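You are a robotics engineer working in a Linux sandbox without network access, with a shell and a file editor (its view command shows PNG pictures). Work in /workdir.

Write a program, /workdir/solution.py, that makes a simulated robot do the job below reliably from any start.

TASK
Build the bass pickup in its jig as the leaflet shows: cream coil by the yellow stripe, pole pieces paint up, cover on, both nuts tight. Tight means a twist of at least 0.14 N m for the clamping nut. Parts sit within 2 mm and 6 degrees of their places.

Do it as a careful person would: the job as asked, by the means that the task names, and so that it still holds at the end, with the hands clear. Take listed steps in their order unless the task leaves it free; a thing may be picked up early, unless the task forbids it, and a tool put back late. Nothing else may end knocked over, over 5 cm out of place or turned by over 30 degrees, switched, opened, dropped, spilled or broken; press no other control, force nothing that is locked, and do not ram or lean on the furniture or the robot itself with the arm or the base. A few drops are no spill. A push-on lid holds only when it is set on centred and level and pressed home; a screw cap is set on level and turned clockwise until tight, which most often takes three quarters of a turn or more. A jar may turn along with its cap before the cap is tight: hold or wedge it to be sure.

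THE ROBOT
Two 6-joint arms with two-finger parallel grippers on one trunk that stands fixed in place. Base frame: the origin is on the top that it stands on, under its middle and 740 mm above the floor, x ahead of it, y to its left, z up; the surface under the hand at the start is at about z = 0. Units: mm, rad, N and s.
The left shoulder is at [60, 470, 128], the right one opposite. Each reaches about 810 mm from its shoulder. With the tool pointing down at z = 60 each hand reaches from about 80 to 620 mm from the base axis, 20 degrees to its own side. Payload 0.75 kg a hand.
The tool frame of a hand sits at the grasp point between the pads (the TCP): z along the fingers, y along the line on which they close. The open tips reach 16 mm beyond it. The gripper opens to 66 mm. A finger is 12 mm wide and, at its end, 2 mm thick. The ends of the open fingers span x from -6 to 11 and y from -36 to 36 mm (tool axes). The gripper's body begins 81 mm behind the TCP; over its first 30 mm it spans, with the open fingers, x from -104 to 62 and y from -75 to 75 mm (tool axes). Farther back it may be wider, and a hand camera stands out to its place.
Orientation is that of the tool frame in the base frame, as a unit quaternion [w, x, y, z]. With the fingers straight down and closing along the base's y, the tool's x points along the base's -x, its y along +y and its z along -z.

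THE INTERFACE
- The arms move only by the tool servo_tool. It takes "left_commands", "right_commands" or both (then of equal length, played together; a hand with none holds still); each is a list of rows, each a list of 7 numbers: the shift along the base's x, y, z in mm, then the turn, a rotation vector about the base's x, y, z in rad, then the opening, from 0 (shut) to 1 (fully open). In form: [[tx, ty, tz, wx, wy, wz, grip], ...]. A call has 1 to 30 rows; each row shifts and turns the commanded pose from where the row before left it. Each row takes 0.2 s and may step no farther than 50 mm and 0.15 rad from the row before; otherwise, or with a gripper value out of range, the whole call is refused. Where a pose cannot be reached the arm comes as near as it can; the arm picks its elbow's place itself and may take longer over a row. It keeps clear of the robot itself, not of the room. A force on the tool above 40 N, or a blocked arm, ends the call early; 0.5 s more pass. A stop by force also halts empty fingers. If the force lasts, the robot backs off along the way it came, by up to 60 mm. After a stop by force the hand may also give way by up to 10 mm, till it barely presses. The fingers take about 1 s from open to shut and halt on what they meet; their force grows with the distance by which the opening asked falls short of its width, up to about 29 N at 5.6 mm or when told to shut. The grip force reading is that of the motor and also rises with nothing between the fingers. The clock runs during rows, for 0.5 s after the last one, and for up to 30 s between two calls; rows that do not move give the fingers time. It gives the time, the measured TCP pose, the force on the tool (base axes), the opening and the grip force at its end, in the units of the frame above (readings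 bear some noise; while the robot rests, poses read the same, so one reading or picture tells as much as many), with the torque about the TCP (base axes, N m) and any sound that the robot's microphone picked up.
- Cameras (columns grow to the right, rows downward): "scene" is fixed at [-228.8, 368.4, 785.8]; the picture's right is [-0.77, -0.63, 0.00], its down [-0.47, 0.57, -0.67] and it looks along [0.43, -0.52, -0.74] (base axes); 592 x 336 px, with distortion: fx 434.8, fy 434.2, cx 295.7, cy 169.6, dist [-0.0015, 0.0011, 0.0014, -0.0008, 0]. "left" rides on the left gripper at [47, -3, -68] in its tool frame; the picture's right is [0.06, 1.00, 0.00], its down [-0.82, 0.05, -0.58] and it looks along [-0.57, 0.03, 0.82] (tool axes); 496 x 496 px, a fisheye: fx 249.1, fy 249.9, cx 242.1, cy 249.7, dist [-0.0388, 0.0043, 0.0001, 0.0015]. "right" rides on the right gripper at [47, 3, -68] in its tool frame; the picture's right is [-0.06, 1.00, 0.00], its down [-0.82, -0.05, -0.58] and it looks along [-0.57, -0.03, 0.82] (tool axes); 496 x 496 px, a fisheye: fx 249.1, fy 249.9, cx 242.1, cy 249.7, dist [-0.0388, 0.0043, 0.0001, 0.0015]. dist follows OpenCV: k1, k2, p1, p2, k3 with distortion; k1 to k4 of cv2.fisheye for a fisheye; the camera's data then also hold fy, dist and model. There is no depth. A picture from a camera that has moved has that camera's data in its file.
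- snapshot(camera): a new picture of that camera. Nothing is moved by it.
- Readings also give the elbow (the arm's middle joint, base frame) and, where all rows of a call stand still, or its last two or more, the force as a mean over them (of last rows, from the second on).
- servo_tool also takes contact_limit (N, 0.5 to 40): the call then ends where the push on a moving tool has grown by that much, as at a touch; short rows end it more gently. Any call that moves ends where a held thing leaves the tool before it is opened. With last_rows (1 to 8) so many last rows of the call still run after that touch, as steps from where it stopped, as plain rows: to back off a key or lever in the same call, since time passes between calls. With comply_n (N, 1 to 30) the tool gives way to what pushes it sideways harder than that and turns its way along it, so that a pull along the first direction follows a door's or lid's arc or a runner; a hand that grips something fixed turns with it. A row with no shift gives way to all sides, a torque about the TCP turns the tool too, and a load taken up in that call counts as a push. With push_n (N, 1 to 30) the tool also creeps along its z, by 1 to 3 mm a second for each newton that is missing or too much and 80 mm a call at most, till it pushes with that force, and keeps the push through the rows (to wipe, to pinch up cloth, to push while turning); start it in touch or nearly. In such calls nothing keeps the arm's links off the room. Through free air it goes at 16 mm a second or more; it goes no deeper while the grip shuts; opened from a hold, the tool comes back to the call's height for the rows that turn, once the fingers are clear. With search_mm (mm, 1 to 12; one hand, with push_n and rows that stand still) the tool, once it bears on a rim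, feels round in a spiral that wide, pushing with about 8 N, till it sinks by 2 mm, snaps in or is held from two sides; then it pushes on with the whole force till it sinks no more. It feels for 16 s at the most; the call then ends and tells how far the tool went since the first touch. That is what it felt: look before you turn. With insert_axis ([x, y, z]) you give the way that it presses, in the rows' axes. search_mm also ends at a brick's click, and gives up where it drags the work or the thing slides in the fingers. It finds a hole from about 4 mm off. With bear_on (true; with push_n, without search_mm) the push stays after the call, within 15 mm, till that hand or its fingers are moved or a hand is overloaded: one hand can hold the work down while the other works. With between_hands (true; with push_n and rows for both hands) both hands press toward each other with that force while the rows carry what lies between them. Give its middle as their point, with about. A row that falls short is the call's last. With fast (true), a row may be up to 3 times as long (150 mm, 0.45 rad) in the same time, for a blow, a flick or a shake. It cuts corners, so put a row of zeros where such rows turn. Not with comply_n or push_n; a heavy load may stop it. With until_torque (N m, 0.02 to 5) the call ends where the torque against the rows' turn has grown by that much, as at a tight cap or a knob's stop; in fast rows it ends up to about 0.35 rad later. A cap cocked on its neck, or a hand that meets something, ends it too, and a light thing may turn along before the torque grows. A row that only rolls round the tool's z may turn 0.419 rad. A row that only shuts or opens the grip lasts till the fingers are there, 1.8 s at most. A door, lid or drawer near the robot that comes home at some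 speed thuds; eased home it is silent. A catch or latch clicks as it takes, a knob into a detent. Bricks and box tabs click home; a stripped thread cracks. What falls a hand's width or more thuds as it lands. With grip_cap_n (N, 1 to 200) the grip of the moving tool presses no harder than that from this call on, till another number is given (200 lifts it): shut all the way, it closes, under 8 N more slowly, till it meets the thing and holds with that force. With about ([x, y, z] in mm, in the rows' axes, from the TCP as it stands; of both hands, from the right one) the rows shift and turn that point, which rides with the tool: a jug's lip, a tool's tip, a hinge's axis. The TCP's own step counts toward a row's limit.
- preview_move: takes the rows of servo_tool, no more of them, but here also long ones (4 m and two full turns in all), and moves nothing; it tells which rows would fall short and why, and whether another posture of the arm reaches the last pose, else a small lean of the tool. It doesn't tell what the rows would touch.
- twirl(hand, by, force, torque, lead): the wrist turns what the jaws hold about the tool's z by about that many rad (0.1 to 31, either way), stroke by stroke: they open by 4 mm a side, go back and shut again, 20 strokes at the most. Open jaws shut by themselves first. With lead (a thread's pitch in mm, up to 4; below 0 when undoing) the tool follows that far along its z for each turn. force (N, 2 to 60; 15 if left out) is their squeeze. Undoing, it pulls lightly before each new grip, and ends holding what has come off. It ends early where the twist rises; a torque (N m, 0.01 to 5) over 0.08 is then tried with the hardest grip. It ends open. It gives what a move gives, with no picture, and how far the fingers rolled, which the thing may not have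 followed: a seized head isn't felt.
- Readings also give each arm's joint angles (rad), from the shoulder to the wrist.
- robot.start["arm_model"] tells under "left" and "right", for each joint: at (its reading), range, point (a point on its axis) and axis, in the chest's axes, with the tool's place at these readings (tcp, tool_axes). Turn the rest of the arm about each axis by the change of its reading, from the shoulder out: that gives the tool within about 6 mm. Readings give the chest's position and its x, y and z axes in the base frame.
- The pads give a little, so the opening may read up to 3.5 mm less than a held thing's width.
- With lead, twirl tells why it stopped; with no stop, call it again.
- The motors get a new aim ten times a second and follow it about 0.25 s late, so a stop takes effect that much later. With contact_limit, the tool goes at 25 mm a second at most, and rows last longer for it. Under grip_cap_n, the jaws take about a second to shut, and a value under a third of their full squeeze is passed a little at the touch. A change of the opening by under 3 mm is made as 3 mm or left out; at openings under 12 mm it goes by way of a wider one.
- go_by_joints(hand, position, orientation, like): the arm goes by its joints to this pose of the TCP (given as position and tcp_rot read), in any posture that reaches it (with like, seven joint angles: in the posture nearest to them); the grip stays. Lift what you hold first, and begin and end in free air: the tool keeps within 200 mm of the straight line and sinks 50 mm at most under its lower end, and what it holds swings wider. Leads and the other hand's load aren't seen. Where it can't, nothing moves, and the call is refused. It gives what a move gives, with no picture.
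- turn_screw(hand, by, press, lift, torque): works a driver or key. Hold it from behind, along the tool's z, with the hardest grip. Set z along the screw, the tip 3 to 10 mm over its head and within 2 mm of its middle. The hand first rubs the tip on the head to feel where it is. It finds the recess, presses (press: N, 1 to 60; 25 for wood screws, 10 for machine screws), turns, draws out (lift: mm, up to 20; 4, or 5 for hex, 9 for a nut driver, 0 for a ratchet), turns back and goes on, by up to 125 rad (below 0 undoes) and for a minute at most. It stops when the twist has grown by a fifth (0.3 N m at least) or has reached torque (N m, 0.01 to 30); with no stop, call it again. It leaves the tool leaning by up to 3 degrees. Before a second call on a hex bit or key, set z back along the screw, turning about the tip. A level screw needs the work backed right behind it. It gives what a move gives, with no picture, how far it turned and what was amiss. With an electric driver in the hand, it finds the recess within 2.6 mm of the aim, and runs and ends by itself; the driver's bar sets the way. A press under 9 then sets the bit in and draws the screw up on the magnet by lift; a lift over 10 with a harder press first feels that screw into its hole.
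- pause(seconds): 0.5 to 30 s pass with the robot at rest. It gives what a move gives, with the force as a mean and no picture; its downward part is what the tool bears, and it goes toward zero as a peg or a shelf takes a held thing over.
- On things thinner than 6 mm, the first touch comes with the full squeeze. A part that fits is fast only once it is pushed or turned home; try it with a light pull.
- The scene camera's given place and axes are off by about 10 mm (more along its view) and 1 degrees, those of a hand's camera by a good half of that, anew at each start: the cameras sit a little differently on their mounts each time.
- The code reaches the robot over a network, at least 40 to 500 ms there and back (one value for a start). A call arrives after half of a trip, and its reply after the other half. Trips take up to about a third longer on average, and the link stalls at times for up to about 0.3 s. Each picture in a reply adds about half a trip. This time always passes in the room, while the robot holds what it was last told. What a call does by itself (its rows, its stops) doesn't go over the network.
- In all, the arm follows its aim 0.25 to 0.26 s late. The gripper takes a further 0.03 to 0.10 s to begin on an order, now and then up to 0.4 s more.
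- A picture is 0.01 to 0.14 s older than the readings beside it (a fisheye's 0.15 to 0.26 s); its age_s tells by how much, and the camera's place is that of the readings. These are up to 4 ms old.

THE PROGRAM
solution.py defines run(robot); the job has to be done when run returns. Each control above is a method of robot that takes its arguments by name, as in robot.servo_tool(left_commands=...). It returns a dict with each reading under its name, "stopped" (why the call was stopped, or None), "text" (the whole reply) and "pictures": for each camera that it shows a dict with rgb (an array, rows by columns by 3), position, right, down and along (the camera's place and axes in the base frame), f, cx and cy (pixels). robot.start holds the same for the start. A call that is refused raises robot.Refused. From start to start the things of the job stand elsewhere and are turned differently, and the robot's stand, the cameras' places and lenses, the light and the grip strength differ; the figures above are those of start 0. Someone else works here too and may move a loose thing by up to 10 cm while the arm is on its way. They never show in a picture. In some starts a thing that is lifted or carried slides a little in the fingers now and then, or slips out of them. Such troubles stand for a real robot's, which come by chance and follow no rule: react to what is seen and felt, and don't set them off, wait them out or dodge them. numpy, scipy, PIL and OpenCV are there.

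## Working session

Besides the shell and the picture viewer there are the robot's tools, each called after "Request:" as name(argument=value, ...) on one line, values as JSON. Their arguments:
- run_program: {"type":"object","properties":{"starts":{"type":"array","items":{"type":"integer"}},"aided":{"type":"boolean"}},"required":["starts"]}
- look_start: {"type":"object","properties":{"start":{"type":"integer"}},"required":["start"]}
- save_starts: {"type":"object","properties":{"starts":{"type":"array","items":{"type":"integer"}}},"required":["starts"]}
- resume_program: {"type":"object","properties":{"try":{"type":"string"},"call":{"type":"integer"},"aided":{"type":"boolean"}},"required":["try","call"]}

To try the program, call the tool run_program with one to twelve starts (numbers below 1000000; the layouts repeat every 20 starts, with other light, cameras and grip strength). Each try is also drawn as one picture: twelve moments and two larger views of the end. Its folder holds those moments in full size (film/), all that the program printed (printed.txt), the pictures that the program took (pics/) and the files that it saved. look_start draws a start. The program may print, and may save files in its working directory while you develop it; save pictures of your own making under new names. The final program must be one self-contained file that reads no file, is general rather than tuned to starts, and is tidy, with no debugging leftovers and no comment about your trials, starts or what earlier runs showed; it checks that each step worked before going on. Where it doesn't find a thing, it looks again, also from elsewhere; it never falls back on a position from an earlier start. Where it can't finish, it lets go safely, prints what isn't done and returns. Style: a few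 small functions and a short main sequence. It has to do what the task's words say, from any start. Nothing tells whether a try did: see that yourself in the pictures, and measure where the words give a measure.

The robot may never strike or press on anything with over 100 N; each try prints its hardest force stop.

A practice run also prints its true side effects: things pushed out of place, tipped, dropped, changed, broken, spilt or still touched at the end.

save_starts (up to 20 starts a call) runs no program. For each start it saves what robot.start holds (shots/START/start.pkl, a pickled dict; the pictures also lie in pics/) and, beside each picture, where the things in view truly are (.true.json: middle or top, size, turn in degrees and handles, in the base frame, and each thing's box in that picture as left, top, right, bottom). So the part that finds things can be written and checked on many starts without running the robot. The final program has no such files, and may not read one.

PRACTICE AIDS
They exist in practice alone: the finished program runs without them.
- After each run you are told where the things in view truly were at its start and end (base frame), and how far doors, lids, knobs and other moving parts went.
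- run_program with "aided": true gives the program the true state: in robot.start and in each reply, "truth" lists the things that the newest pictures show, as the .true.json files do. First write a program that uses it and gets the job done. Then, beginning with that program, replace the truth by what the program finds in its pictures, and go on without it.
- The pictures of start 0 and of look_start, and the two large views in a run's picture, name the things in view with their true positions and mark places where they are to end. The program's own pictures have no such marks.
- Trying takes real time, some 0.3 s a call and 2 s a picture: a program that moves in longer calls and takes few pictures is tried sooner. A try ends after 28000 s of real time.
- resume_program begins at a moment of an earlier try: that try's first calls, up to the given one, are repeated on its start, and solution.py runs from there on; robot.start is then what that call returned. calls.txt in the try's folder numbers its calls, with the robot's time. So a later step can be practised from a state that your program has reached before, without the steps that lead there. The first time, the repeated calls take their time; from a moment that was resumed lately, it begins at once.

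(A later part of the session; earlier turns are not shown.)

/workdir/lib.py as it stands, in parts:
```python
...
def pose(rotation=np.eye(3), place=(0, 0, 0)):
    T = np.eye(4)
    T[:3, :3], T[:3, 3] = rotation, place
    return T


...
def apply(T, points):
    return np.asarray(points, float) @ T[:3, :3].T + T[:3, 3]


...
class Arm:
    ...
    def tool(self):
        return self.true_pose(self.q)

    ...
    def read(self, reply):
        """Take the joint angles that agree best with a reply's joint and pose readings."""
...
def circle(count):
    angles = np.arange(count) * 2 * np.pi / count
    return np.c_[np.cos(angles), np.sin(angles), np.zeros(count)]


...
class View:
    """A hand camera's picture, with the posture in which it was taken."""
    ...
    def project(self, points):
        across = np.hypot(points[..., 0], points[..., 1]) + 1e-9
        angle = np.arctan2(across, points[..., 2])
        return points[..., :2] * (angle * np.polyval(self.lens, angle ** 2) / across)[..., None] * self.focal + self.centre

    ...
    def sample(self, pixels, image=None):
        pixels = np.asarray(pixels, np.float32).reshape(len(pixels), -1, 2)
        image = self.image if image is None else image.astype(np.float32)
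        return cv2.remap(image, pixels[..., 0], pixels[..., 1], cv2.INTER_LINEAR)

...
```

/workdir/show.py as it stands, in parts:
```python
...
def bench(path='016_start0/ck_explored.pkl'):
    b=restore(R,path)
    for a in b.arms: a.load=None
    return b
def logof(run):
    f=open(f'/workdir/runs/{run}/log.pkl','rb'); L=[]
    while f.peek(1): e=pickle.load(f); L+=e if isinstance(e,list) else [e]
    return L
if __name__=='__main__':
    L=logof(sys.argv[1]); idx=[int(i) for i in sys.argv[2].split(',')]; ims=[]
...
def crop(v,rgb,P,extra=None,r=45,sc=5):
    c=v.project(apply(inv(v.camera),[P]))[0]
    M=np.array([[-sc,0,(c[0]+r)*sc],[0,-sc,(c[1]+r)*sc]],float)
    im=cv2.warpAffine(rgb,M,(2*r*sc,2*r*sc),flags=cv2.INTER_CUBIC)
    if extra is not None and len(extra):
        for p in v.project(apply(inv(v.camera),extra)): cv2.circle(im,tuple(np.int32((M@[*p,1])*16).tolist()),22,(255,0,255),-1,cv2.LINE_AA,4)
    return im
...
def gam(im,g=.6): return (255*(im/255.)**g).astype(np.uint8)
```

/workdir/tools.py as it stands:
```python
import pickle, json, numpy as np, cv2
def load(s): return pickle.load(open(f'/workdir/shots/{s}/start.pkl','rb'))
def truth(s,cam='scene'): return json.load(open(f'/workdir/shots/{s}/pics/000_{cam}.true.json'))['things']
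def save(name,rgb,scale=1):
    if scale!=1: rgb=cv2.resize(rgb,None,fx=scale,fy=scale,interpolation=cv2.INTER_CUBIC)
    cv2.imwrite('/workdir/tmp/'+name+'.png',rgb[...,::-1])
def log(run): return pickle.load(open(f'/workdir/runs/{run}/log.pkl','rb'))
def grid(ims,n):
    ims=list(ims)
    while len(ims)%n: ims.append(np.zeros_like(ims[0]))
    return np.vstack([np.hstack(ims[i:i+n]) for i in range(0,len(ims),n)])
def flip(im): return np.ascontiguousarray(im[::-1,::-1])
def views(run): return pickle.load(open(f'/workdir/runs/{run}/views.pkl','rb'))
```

Request:
run_program(starts=[0,1,3,4,6,7,8,9,12,13,15,17], aided=true)

```text
start 0: the program ran to its end; ended at 416 s after 223 calls; force stops 0; side effects: none; picture: runs/050_start0/film.png
truly, at the start (base frame, mm): pickup baseplate middle [233.0, 185.0, 18.0], turned -90.0 degrees; pickup coil middle [416.0, 22.0, 6.0], turned 140.0 degrees; pole piece middle [73.0, -230.0, 10.0], turned -43.0 degrees; pole piece middle [144.0, -315.0, 10.0], turned 14.0 degrees; pole piece middle [153.0, -176.0, 10.0], turned 116.0 degrees; pole piece middle [191.0, -347.0, 10.0], turned -127.0 degrees; pickup coil middle [317.0, 140.0, 6.0], turned 90.0 degrees; pole piece middle [173.0, -229.0, 10.0], turned 5.0 degrees; pole piece middle [222.0, -330.0, 14.0], turned -90.0 degrees; pole piece middle [205.0, -193.0, 10.0], turned 113.0 degrees; pole piece middle [114.0, -221.0, 10.0], turned 143.0 degrees; pickup cover middle [426.0, 152.0, 10.0], turned -117.0 degrees; clamping nut middle [379.0, -98.0, 11.0], turned -174.0 degrees; clamping nut middle [330.0, -231.0, 11.0], turned 122.0 degrees; leaflet middle [602.0, -106.0, 133.0], turned -90.0 degrees
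truly, at the end (base frame, mm): pickup baseplate middle [234.0, 182.0, 18.0], turned -91.0 degrees; pickup coil middle [373.0, -9.0, 6.0], turned 86.0 degrees; pole piece middle [73.0, -230.0, 10.0], turned -43.0 degrees; pole piece middle [144.0, -315.0, 10.0], turned 14.0 degrees; pole piece middle [153.0, -176.0, 10.0], turned 116.0 degrees; pole piece middle [191.0, -347.0, 10.0], turned -127.0 degrees; pickup coil middle [303.0, 67.0, 6.0], turned 2.0 degrees; pole piece middle [173.0, -229.0, 10.0], turned 5.0 degrees; pole piece middle [222.0, -330.0, 14.0], turned -90.0 degrees; pole piece middle [205.0, -193.0, 10.0], turned 113.0 degrees; pole piece middle [114.0, -221.0, 10.0], turned 143.0 degrees; pickup cover middle [368.0, 80.0, 19.0], turned -105.0 degrees; clamping nut middle [379.0, -98.0, 11.0], turned -174.0 degrees; clamping nut middle [397.0, -275.0, 15.0], turned 162.0 degrees; leaflet middle [602.0, -106.0, 133.0], turned -90.0 degrees
  [95] row 4 (left hand): the held thing left the tool; the commanded pose i
T 0 the arm met something on its way

start 1: the program ran to its end; ended at 376 s after 207 calls; force stops 0; side effects: none; picture: runs/050_start1/film.png
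truly, at the start (base frame, mm): pickup baseplate middle [233.0, 185.0, 18.0], turned -90.0 degrees; pickup coil middle [315.0, 151.0, 6.0], turned 119.0 degrees; pole piece middle [125.0, -104.0, 10.0], turned -19.0 degrees; pole piece middle [76.0, -249.0, 10.0], turned 90.0 degrees; pole piece middle [109.0, -248.0, 10.0], turned 130.0 degrees; pole piece middle [254.0, -330.0, 14.0], turned -90.0 degrees; pickup coil middle [252.0, 338.0, 6.0], turned 152.0 degrees; pole piece middle [82.0, -173.0, 10.0], turned 87.0 degrees; pole piece middle [222.0, -330.0, 14.0], turned -90.0 degrees; pole piece middle [416.0, -167.0, 10.0], turned -14.0 degrees; pole piece middle [172.0, -212.0, 10.0], turned 78.0 degrees; pickup cover middle [402.0, 151.0, 10.0], turned -81.0 degrees; clamping nut middle [381.0, -65.0, 11.0], turned 66.0 degrees; clamping nut middle [314.0, -234.0, 11.0], turned -64.0 degrees; leaflet middle [590.0, 4.0, 133.0], turned -97.0 degrees
truly, at the end (base frame, mm): pickup baseplate middle [263.0, -51.0, 32.0], turned 90.0 degrees; pickup coil middle [268.0, -1.0, 39.0], turned -134.0 degrees; pole piece middle [125.0, -104.0, 10.0], turned -19.0 degrees; pole piece middle [76.0, -249.0, 10.0], turned 90.0 degrees; pole piece middle [109.0, -248.0, 10.0], turned 130.0 degrees; pole piece middle [254.0, -330.0, 14.0], turned -90.0 degrees; pickup coil middle [332.0, -50.0, 6.0], turned -91.0 degrees; pole piece middle [82.0, -173.0, 10.0], turned 87.0 degrees; pole piece middle [222.0, -330.0, 14.0], turned -90.0 degrees; pole piece middle [416.0, -167.0, 10.0], turned -14.0 degrees; pole piece middle [172.0, -212.0, 10.0], turned 78.0 degrees; pickup cover middle [343.0, 56.0, 10.0], turned -76.0 degrees; clamping nut middle [381.0, -65.0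, 11.0], turned 66.0 degrees; clamping nut middle [314.0, -234.0, 11.0], turned -64.0 degrees; leaflet middle [590.0, 4.0, 133.0], turned -97.0 degrees
T 12 the nut is no longer where it was

start 3: the program ran to its end; ended at 511 s after 222 calls; force stops 0; side effects: none; picture: runs/050_start3/film.png
truly, at the start (base frame, mm): pickup baseplate middle [83.0, 185.0, 18.0], turned -90.0 degrees; pickup coil middle [259.0, -26.0, 6.0], turned 172.0 degrees; pole piece middle [130.0, -327.0, 10.0], turned 170.0 degrees; pole piece middle [252.0, -236.0, 10.0], turned -160.0 degrees; pole piece middle [206.0, -301.0, 10.0], turned 89.0 degrees; pickup coil middle [190.0, 282.0, 6.0], turned -95.0 degrees; pole piece middle [171.0, -371.0, 10.0], turned 43.0 degrees; pole piece middle [149.0, -288.0, 10.0], turned 139.0 degrees; pickup cover middle [238.0, 104.0, 10.0], turned -96.0 degrees; clamping nut middle [183.0, -215.0, 11.0], turned -65.0 degrees; clamping nut middle [295.0, -272.0, 11.0], turned -86.0 degrees; leaflet middle [437.0, -117.0, 133.0], turned -89.0 degrees
truly, at the end (base frame, mm): pickup baseplate middle [134.0, 201.0, 4.0], turned -84.0 degrees; pickup coil middle [203.0, -48.0, 9.0], turned -100.0 degrees; pole piece middle [130.0, -327.0, 10.0], turned 170.0 degrees; pole piece middle [252.0, -236.0, 10.0], turned -160.0 degrees; pole piece middle [207.0, -303.0, 10.0], turned 91.0 degrees; pickup coil middle [191.0, -12.0, 6.0], turned 68.0 degrees; pole piece middle [72.0, -270.0, 14.0], turned -90.0 degrees; pole piece middle [171.0, -371.0, 10.0], turned 43.0 degrees; pole piece middle [149.0, -288.0, 10.0], turned 139.0 degrees; pole piece middle [-9.0, -360.0, 10.0], turned -142.0 degrees; pickup cover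 middle [157.0, -10.0, 30.0], turned -93.0 degrees; clamping nut middle [216.0, -288.0, 10.0], turned -54.0 degrees; clamping nut middle [295.0, -272.0, 11.0], turned -86.0 degrees; leaflet middle [437.0, -117.0, 133.0], turned -89.0 degrees
  [85] row 6 (left hand): the held thing left the tool; the commanded pose i
T 0 the arm met something on its way

start 4: the program ran to its end; ended at 463 s after 226 calls; force stops 0; side effects: none; picture: runs/050_start4/film.png
truly, at the start (base frame, mm): pickup baseplate middle [283.0, 235.0, 18.0], turned -90.0 degrees; pickup coil middle [353.0, 139.0, 6.0], turned 3.0 degrees; pole piece middle [173.0, -217.0, 10.0], turned 56.0 degrees; pole piece middle [162.0, -257.0, 10.0], turned -20.0 degrees; pole piece middle [245.0, -256.0, 10.0], turned 78.0 degrees; pole piece middle [304.0, -280.0, 14.0], turned -90.0 degrees; pickup coil middle [374.0, 355.0, 6.0], turned -120.0 degrees; pole piece middle [327.0, -144.0, 10.0], turned -153.0 degrees; pole piece middle [187.0, -182.0, 10.0], turned -105.0 degrees; pole piece middle [213.0, -101.0, 10.0], turned -8.0 degrees; pole piece middle [304.0, -250.0, 14.0], turned -90.0 degrees; pickup cover middle [476.0, 210.0, 10.0], turned -97.0 degrees; clamping nut middle [467.0, -148.0, 11.0], turned -49.0 degrees; clamping nut middle [392.0, -337.0, 11.0], turned -81.0 degrees; leaflet middle [633.0, -102.0, 133.0], turned -97.0 degrees
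truly, at the end (base frame, mm): pickup baseplate middle [313.0, 0.0, 32.0], turned -90.0 degrees; pickup coil middle [217.0, -6.0, 6.0], turned 103.0 degrees; pole piece middle [173.0, -217.0, 10.0], turned 56.0 degrees; pole piece middle [162.0, -257.0, 10.0], turned -20.0 degrees; pole piece middle [245.0, -256.0, 10.0], turned 78.0 degrees; pole piece middle [304.0, -280.0, 14.0], turned -90.0 degrees; pickup coil middle [359.0, 114.0, 20.0], turned -102.0 degrees; pole piece middle [327.0, -144.0, 10.0], turned -153.0 degrees; pole piece middle [187.0, -182.0, 10.0], turned -105.0 degrees; pole piece middle [213.0, -101.0, 10.0], turned -8.0 degrees; pole piece middle [304.0, -250.0, 14.0], turned -90.0 degrees; pickup cover middle [259.0, 1.0, 25.0], turned -88.0 degrees; clamping nut middle [467.0, -148.0, 11.0], turned -49.0 degrees; clamping nut middle [370.0, -287.0, 15.0], turned 109.0 degrees; leaflet middle [633.0, -102.0, 133.0], turned -97.0 degrees

start 6: the program ran to its end; ended at 409 s after 211 calls; force stops 0; side effects: none; picture: runs/050_start6/film.png
truly, at the start (base frame, mm): pickup baseplate middle [233.0, 185.0, 18.0], turned -90.0 degrees; pickup coil middle [280.0, 81.0, 6.0], turned 173.0 degrees; pole piece middle [297.0, -226.0, 5.0], turned 93.0 degrees; pole piece middle [108.0, -327.0, 10.0], turned -88.0 degrees; pole piece middle [166.0, -201.0, 10.0], turned -10.0 degrees; pole piece middle [222.0, -300.0, 14.0], turned 134.0 degrees; pickup coil middle [268.0, 339.0, 6.0], turned 155.0 degrees; pole piece middle [346.0, -77.0, 10.0], turned -162.0 degrees; pole piece middle [77.0, -249.0, 10.0], turned -102.0 degrees; pole piece middle [180.0, -158.0, 10.0], turned 106.0 degrees; pole piece middle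 [254.0, -300.0, 14.0], turned -90.0 degrees; pickup cover middle [376.0, 272.0, 10.0], turned 79.0 degrees; clamping nut middle [433.0, -166.0, 15.0], turned -109.0 degrees; clamping nut middle [403.0, -268.0, 11.0], turned -140.0 degrees; leaflet middle [590.0, -115.0, 133.0], turned -81.0 degrees
truly, at the end (base frame, mm): pickup baseplate middle [190.0, 15.0, 13.0], turned -90.0 degrees; pickup coil middle [204.0, -4.0, 25.0], turned 116.0 degrees; pole piece middle [297.0, -226.0, 5.0], turned 93.0 degrees; pole piece middle [108.0, -327.0, 10.0], turned -88.0 degrees; pole piece middle [166.0, -201.0, 10.0], turned -10.0 degrees; pole piece middle [222.0, -300.0, 14.0], turned 134.0 degrees; pickup coil middle [272.0, 101.0, 6.0], turned -135.0 degrees; pole piece middle [346.0, -77.0, 10.0], turned -162.0 degrees; pole piece middle [77.0, -249.0, 10.0], turned -102.0 degrees; pole piece middle [180.0, -158.0, 10.0], turned 106.0 degrees; pole piece middle [254.0, -300.0, 14.0], turned -90.0 degrees; pickup cover middle [326.0, 80.0, 19.0], turned 96.0 degrees; clamping nut middle [263.0, -113.0, 53.0], turned -162.0 degrees; clamping nut middle [403.0, -268.0, 11.0], turned -140.0 degrees; leaflet middle [590.0, -115.0, 133.0], turned -81.0 degrees

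start 7: the program ran to its end; ended at 471 s after 230 calls; force stops 0; side effects: none; picture: runs/050_start7/film.png
truly, at the start (base frame, mm): pickup baseplate middle [283.0, 235.0, 18.0], turned -90.0 degrees; pickup coil middle [381.0, 165.0, 6.0], turned 162.0 degrees; pole piece middle [362.0, -178.0, 10.0], turned -61.0 degrees; pole piece middle [272.0, -250.0, 14.0], turned -90.0 degrees; pole piece middle [304.0, -220.0, 14.0], turned -90.0 degrees; pole piece middle [365.0, -352.0, 10.0], turned -14.0 degrees; pickup coil middle [436.0, 353.0, 6.0], turned 170.0 degrees; pole piece middle [342.0, -125.0, 10.0], turned -4.0 degrees; pole piece middle [272.0, -280.0, 14.0], turned -90.0 degrees; pole piece middle [304.0, -190.0, 14.0], turned -90.0 degrees; pole piece middle [304.0, -250.0, 14.0], turned -90.0 degrees; pickup cover middle [487.0, 208.0, 10.0], turned -94.0 degrees; clamping nut middle [395.0, -126.0, 11.0], turned 42.0 degrees; clamping nut middle [462.0, -223.0, 11.0], turned -155.0 degrees; leaflet middle [649.0, -71.0, 133.0], turned -87.0 degrees
truly, at the end (base frame, mm): pickup baseplate middle [313.0, 0.0, 32.0], turned -90.0 degrees; pickup coil middle [381.0, 165.0, 6.0], turned 162.0 degrees; pole piece middle [362.0, -178.0, 10.0], turned -61.0 degrees; pole piece middle [304.0, -220.0, 14.0], turned -90.0 degrees; pole piece middle [365.0, -352.0, 10.0], turned -14.0 degrees; pickup coil middle [417.0, 82.0, 6.0], turned -100.0 degrees; pole piece middle [342.0, -125.0, 10.0], turned -4.0 degrees; pole piece middle [304.0, -190.0, 14.0], turned -90.0 degrees; pole piece middle [304.0, -250.0, 14.0], turned -90.0 degrees; pickup cover middle [314.0, 7.0, 54.0], turned -91.0 degrees; clamping nut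 middle [228.0, -82.0, 10.0], turned 31.0 degrees; clamping nut middle [462.0, -223.0, 11.0], turned -155.0 degrees; leaflet middle [649.0, -71.0, 133.0], turned -87.0 degrees
T 1 the fingers did not get down round the coil

start 8: the program ran to its end; ended at 481 s after 252 calls; force stops 0; side effects: none; picture: runs/050_start8/film.png
truly, at the start (base frame, mm): pickup baseplate middle [283.0, 235.0, 18.0], turned -90.0 degrees; pickup coil middle [417.0, 2.0, 6.0], turned 115.0 degrees; pole piece middle [272.0, -190.0, 14.0], turned -90.0 degrees; pole piece middle [139.0, -233.0, 10.0], turned -138.0 degrees; pole piece middle [365.0, -195.0, 10.0], turned -155.0 degrees; pole piece middle [337.0, -353.0, 10.0], turned 80.0 degrees; pickup coil middle [386.0, 213.0, 6.0], turned -5.0 degrees; pole piece middle [76.0, -216.0, 10.0], turned -82.0 degrees; pole piece middle [221.0, -213.0, 10.0], turned -144.0 degrees; pole piece middle [412.0, -106.0, 10.0], turned 156.0 degrees; pole piece middle [182.0, -230.0, 10.0], turned 100.0 degrees; pickup cover middle [497.0, 197.0, 10.0], turned 87.0 degrees; clamping nut middle [337.0, -148.0, 11.0], turned -106.0 degrees; clamping nut middle [386.0, -347.0, 11.0], turned -157.0 degrees; leaflet middle [619.0, -108.0, 133.0], turned -90.0 degrees
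truly, at the end (base frame, mm): pickup baseplate middle [313.0, 0.0, 32.0], turned -90.0 degrees; pickup coil middle [403.0, -4.0, 6.0], turned 124.0 degrees; pole piece middle [272.0, -190.0, 14.0], turned -90.0 degrees; pole piece middle [139.0, -233.0, 10.0], turned -138.0 degrees; pole piece middle [365.0, -195.0, 10.0], turned -155.0 degrees; pole piece middle [337.0, -353.0, 10.0], turned 80.0 degrees; pickup coil middle [329.0, 0.0, 36.0], turned 90.0 degrees; pole piece middle [76.0, -216.0, 10.0], turned -82.0 degrees; pole piece middle [221.0, -213.0, 10.0], turned -144.0 degrees; pole piece middle [412.0, -106.0, 10.0], turned 156.0 degrees; pole piece middle [182.0, -230.0, 10.0], turned 100.0 degrees; pickup cover middle [389.0, 84.0, 19.0], turned 104.0 degrees; clamping nut middle [337.0, -148.0, 11.0], turned -106.0 degrees; clamping nut middle [413.0, -322.0, 11.0], turned 124.0 degrees; leaflet middle [619.0, -108.0, 133.0], turned -90.0 degrees
  [157] row 4 (left hand): the held thing left the tool; the commanded pose i
T 1 the arm met something on its way

start 9: the program ran to its end; ended at 416 s after 230 calls; force stops 0; side effects: none; picture: runs/050_start9/film.png
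truly, at the start (base frame, mm): pickup baseplate middle [133.0, 235.0, 18.0], turned -90.0 degrees; pickup coil middle [80.0, 51.0, 6.0], turned 82.0 degrees; pole piece middle [154.0, -190.0, 14.0], turned -166.0 degrees; pole piece middle [97.0, -223.0, 10.0], turned -22.0 degrees; pole piece middle [-32.0, -101.0, 10.0], turned -162.0 degrees; pole piece middle [154.0, -280.0, 14.0], turned -90.0 degrees; pickup coil middle [178.0, 349.0, 6.0], turned -5.0 degrees; pole piece middle [133.0, -104.0, 10.0], turned 35.0 degrees; pole piece middle [23.0, -165.0, 10.0], turned 82.0 degrees; pole piece middle [207.0, -146.0, 10.0], turned 40.0 degrees; pole piece middle [41.0, -216.0, 10.0], turned -20.0 degrees; pickup cover middle [304.0, 224.0, 10.0], turned 95.0 degrees; clamping nut middle [266.0, -142.0, 11.0], turned -102.0 degrees; clamping nut middle [369.0, -278.0, 11.0], turned 75.0 degrees; leaflet middle [475.0, -20.0, 133.0], turned -94.0 degrees
truly, at the end (base frame, mm): pickup baseplate middle [138.0, 20.0, 34.0], turned -86.0 degrees; pickup coil middle [49.0, 32.0, 9.0], turned 102.0 degrees; pole piece middle [154.0, -190.0, 14.0], turned -166.0 degrees; pole piece middle [97.0, -223.0, 10.0], turned -22.0 degrees; pole piece middle [-32.0, -101.0, 10.0], turned -162.0 degrees; pole piece middle [154.0, -280.0, 14.0], turned -90.0 degrees; pickup coil middle [208.0, 79.0, 25.0], turned 103.0 degrees; pole piece middle [133.0, -104.0, 10.0], turned 35.0 degrees; pole piece middle [23.0, -165.0, 10.0], turned 82.0 degrees; pole piece middle [207.0, -146.0, 10.0], turned 40.0 degrees; pole piece middle [41.0, -216.0, 10.0], turned -20.0 degrees; pickup cover middle [182.0, 25.0, 44.0], turned 98.0 degrees; clamping nut middle [266.0, -142.0,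 11.0], turned -102.0 degrees; clamping nut middle [312.0, -313.0, 15.0], turned -4.0 degrees; leaflet middle [475.0, -20.0, 133.0], turned -94.0 degrees

start 12: the program ran to its end; ended at 409 s after 224 calls; force stops 0; side effects: none; picture: runs/050_start12/film.png
truly, at the start (base frame, mm): pickup baseplate middle [283.0, 235.0, 18.0], turned -90.0 degrees; pickup coil middle [352.0, 172.0, 6.0], turned -69.0 degrees; pole piece middle [412.0, -97.0, 10.0], turned 144.0 degrees; pole piece middle [246.0, -242.0, 10.0], turned 145.0 degrees; pole piece middle [205.0, -210.0, 10.0], turned 39.0 degrees; pole piece middle [139.0, -162.0, 10.0], turned -112.0 degrees; pickup coil middle [363.0, 284.0, 6.0], turned -90.0 degrees; pole piece middle [375.0, -247.0, 10.0], turned -10.0 degrees; pole piece middle [222.0, -125.0, 10.0], turned -34.0 degrees; pole piece middle [174.0, -129.0, 10.0], turned 168.0 degrees; pole piece middle [270.0, -349.0, 10.0], turned -80.0 degrees; pickup cover middle [444.0, 278.0, 10.0], turned -107.0 degrees; clamping nut middle [454.0, -198.0, 11.0], turned -70.0 degrees; leaflet middle [651.0, 27.0, 133.0], turned -89.0 degrees
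truly, at the end (base frame, mm): pickup baseplate middle [291.0, 111.0, 24.0], turned -103.0 degrees; pickup coil middle [280.0, -1.0, 35.0], turned -99.0 degrees; pole piece middle [412.0, -97.0, 10.0], turned 144.0 degrees; pole piece middle [246.0, -242.0, 10.0], turned 145.0 degrees; pole piece middle [205.0, -210.0, 10.0], turned 39.0 degrees; pole piece middle [139.0, -162.0, 10.0], turned -112.0 degrees; pickup coil middle [345.0, 145.0, 6.0], turned -92.0 degrees; pole piece middle [366.0, -227.0, 5.0], turned 20.0 degrees; pole piece middle [222.0, -125.0, 10.0], turned -34.0 degrees; pole piece middle [174.0, -129.0, 10.0], turned 168.0 degrees; pole piece middle [270.0, -349.0, 10.0], turned -80.0 degrees; pickup cover middle [385.0, 147.0, 10.0], turned -89.0 degrees; clamping nut middle [454.0, -198.0, 11.0], turned -70.0 degrees; clamping nut middle [343.0, -237.0, 10.0], turned -153.0 degrees; leaflet middle [651.0, 27.0, 133.0], turned -89.0 degrees

start 13: the program ran to its end; ended at 428 s after 231 calls; force stops 0; side effects: none; picture: runs/050_start13/film.png
truly, at the start (base frame, mm): pickup baseplate middle [183.0, 235.0, 18.0], turned -90.0 degrees; pickup coil middle [390.0, 66.0, 6.0], turned 93.0 degrees; pole piece middle [6.0, -75.0, 10.0], turned -115.0 degrees; pole piece middle [139.0, -332.0, 10.0], turned 70.0 degrees; pole piece middle [126.0, -151.0, 10.0], turned 142.0 degrees; pole piece middle [263.0, -301.0, 10.0], turned -73.0 degrees; pickup coil middle [280.0, 338.0, 6.0], turned -108.0 degrees; pole piece middle [-2.0, -248.0, 10.0], turned 15.0 degrees; pole piece middle [234.0, -422.0, 10.0], turned -104.0 degrees; pole piece middle [204.0, -190.0, 14.0], turned -90.0 degrees; pole piece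 middle [31.0, -183.0, 10.0], turned -94.0 degrees; pickup cover middle [358.0, 225.0, 10.0], turned -86.0 degrees; clamping nut middle [231.0, -155.0, 11.0], turned -161.0 degrees; clamping nut middle [381.0, -170.0, 11.0], turned 134.0 degrees; leaflet middle [553.0, -35.0, 133.0], turned -95.0 degrees
truly, at the end (base frame, mm): pickup baseplate middle [213.0, -1.0, 32.0], turned -90.0 degrees; pickup coil middle [205.0, 4.0, 39.0], turned -98.0 degrees; pole piece middle [6.0, -75.0, 10.0], turned -115.0 degrees; pole piece middle [139.0, -332.0, 10.0], turned 70.0 degrees; pole piece middle [126.0, -151.0, 10.0], turned 142.0 degrees; pole piece middle [263.0, -301.0, 10.0], turned -73.0 degrees; pickup coil middle [236.0, 17.0, 39.0], turned -97.0 degrees; pole piece middle [-2.0, -248.0, 10.0], turned 15.0 degrees; pole piece middle [234.0, -422.0, 10.0], turned -104.0 degrees; pole piece middle [204.0, -190.0, 14.0], turned -90.0 degrees; pole piece middle [31.0, -183.0, 10.0], turned -94.0 degrees; pickup cover middle [318.0, 25.0, 10.0], turned -86.0 degrees; clamping nut middle [183.0, -199.0, 27.0], turned 159.0 degrees; clamping nut middle [381.0, -170.0, 11.0], turned 134.0 degrees; leaflet middle [553.0, -35.0, 133.0], turned -95.0 degrees

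start 15: the program ran to its end; ended at 446 s after 217 calls; force stops 0; side effects: none; picture: runs/050_start15/film.png
truly, at the start (base frame, mm): pickup baseplate middle [133.0, 235.0, 18.0], turned -90.0 degrees; pickup coil middle [325.0, 18.0, 6.0], turned -156.0 degrees; pole piece middle [180.0, -239.0, 10.0], turned -40.0 degrees; pole piece middle [106.0, -132.0, 10.0], turned -35.0 degrees; pole piece middle [73.0, -97.0, 10.0], turned 93.0 degrees; pole piece middle [154.0, -280.0, 14.0], turned -90.0 degrees; pickup coil middle [224.0, 252.0, 6.0], turned 65.0 degrees; pole piece middle [-18.0, -213.0, 10.0], turned 29.0 degrees; pole piece middle [202.0, -365.0, 10.0], turned -145.0 degrees; pole piece middle [96.0, -238.0, 10.0], turned 146.0 degrees; pole piece middle [47.0, -283.0, 10.0], turned 171.0 degrees; pickup cover middle [321.0, 248.0, 10.0], turned -70.0 degrees; clamping nut middle [295.0, -65.0, 11.0], turned 29.0 degrees; clamping nut middle [293.0, -212.0, 11.0], turned 169.0 degrees; leaflet middle [516.0, -78.0, 133.0], turned -88.0 degrees
truly, at the end (base frame, mm): pickup baseplate middle [90.0, 38.0, 13.0], turned -90.0 degrees; pickup coil middle [150.0, 2.0, 34.0], turned -114.0 degrees; pole piece middle [179.0, -241.0, 10.0], turned -40.0 degrees; pole piece middle [106.0, -132.0, 10.0], turned -35.0 degrees; pole piece middle [73.0, -97.0, 10.0], turned 93.0 degrees; pole piece middle [154.0, -280.0, 14.0], turned -90.0 degrees; pickup coil middle [184.0, 138.0, 9.0], turned 137.0 degrees; pole piece middle [-18.0, -213.0, 10.0], turned 29.0 degrees; pole piece middle [202.0, -365.0, 10.0], turned -145.0 degrees; pole piece middle [96.0, -238.0, 10.0], turned 146.0 degrees; pole piece middle [47.0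, -283.0, 10.0], turned 171.0 degrees; pickup cover middle [259.0, 152.0, 10.0], turned -77.0 degrees; clamping nut middle [187.0, -227.0, 15.0], turned 176.0 degrees; clamping nut middle [293.0, -212.0, 11.0], turned 169.0 degrees; leaflet middle [516.0, -78.0, 133.0], turned -88.0 degrees

start 17: the program ran to its end; ended at 407 s after 212 calls; force stops 0; side effects: none; picture: runs/050_start17/film.png
truly, at the start (base frame, mm): pickup baseplate middle [233.0, 185.0, 18.0], turned -90.0 degrees; pickup coil middle [318.0, 106.0, 6.0], turned -90.0 degrees; pole piece middle [159.0, -153.0, 10.0], turned 87.0 degrees; pole piece middle [84.0, -276.0, 10.0], turned -96.0 degrees; pole piece middle [185.0, -67.0, 10.0], turned -26.0 degrees; pole piece middle [167.0, -343.0, 10.0], turned -109.0 degrees; pickup coil middle [173.0, 350.0, 6.0], turned -43.0 degrees; pole piece middle [138.0, -217.0, 10.0], turned -44.0 degrees; pole piece middle [222.0, -330.0, 14.0], turned -90.0 degrees; pole piece middle [201.0, -173.0, 10.0], turned -146.0 degrees; pole piece middle [43.0, -207.0, 10.0], turned 61.0 degrees; pickup cover middle [411.0, 109.0, 10.0], turned 92.0 degrees; clamping nut middle [292.0, -167.0, 11.0], turned 29.0 degrees; clamping nut middle [354.0, -315.0, 11.0], turned 74.0 degrees; leaflet middle [595.0, -57.0, 133.0], turned -97.0 degrees
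truly, at the end (base frame, mm): pickup baseplate middle [263.0, -51.0, 32.0], turned -90.0 degrees; pickup coil middle [342.0, 186.0, 6.0], turned -93.0 degrees; pole piece middle [159.0, -153.0, 10.0], turned 87.0 degrees; pole piece middle [84.0, -276.0, 10.0], turned -96.0 degrees; pole piece middle [185.0, -67.0, 10.0], turned -26.0 degrees; pole piece middle [167.0, -343.0, 10.0], turned -109.0 degrees; pickup coil middle [280.0, -51.0, 36.0], turned 90.0 degrees; pole piece middle [138.0, -217.0, 10.0], turned -44.0 degrees; pole piece middle [222.0, -330.0, 14.0], turned -90.0 degrees; pole piece middle [201.0, -173.0, 10.0], turned -146.0 degrees; pole piece middle [43.0, -207.0, 10.0], turned 61.0 degrees; pickup cover middle [276.0, -39.0, 53.0], turned 87.0 degrees; clamping nut middle [292.0, -167.0, 11.0], turned 29.0 degrees; clamping nut middle [291.0, -306.0, 11.0], turned 22.0 degrees; leaflet middle [595.0, -57.0, 133.0], turned -97.0 degrees
T 1 the coil is no longer where it was
```

```bash
cd /workdir; cat > dropset.py <<'EOF'
from show import *
import glob,os,re
def cases():
    for run in sorted(glob.glob('runs/050_start*')):
        run=run[5:]; L=logof(run)
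        for kind,n in re.findall(r'DROP (\w+) .*\] (\d+)',open(f'runs/{run}/log.txt').read()):
            n=int(n); b=bench(f'{run}/ck_drop_{kind}.pkl'); b.mishaps=[]; m=pickle.load(open(f'runs/{run}/ck_seen_{kind}.pkl','rb'))[1]
            es=[e for e in L[n:n+4] if int(e['tag'])<m]; point=b.working.tool[:3,3]; views=[]
            for e in es:
                a=b.arms[e['hand']=='right']; a.q=e['q']; a.width=e['width']; views.append(View(a,e['pic']))
            name={'plate':'baseplate','cream':'coil','black':'coil'}.get(kind,kind)
            before=[t['centre'] for e in L[:n] for t in e['truth'] or [] if name in t['name']]
            tr=[t for e in es for t in e['truth'] or [] if name in t['name']]
            new=[t for t in tr if all(np.linalg.norm(np.subtract(t['centre'],c))>3 for c in before)] or tr
            yield run,kind,b,views,es,point,min(new,key=lambda t:np.linalg.norm(t['centre']-point)) if new else None
if __name__=='__main__':
    ims=[]
    for run,kind,b,views,es,point,t in cases():
        if kind=='nut' or t is None: continue
        P=np.array(t['centre'])+[b.jig.pose[0,3]-round((b.jig.pose[0,3]-13)/50)*50-13,0,0]
        k=max(range(len(views)),key=lambda k:views[k].sample(views[k].project(apply(inv(views[k].camera),P+30*circle(12))),views[k].usable).sum())
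        im=crop(views[k],gam(es[k]['pic']['rgb'],.8),P,None,r=95,sc=1).copy(); cv2.putText(im,f"{run[9:]} {kind} t{t.get('tilt',0)}",(2,12),0,.42,(255,255,0),1,cv2.LINE_AA); ims.append(im)
    save('s',grid(ims,8))
EOF
python dropset.py; grep -A8 "FETCH cream" runs/050_start7/log.txt | cut -c1-200
```

```text
FETCH cream left 5.2 [382.85 165.39   6.  ] [0. 0. 1.] to [300.23  -0.43  30.  ] lean 15
[35] track cream 1.00 134 [ 0.   0.6  0.2 -0.   0.  -0.1]
[36] track cream 1.00 134 [-0.   1.  -0.3 -0.1  0.   0. ]
FETCH black left 5.1 [436.9  353.22   6.  ] [0. 0. 1.] to [333.23  -0.18  30.  ] lean 15
[37] track black 0.88 118 [ 0.3  0.8 -0.3 -0.  -0.   0.3]
[38] track black 0.90 120 [-0.1  0.6 -0.   0.  -0.  -0.1]
checkpoint drop_black call 161
DROP black 0.7875668266232669 [357.49  79.    75.59] 39
[39] [40] [41] [42] STOCK cover[488,208,10] red[371,-351,10] red[367,-177,10] red[309,-220,14] red[277,-250,14] blue[347,-124,10] blue[309,-189,14] blue[277,-280,14] blue[309,-250,14] nut~[466,-221,11
```

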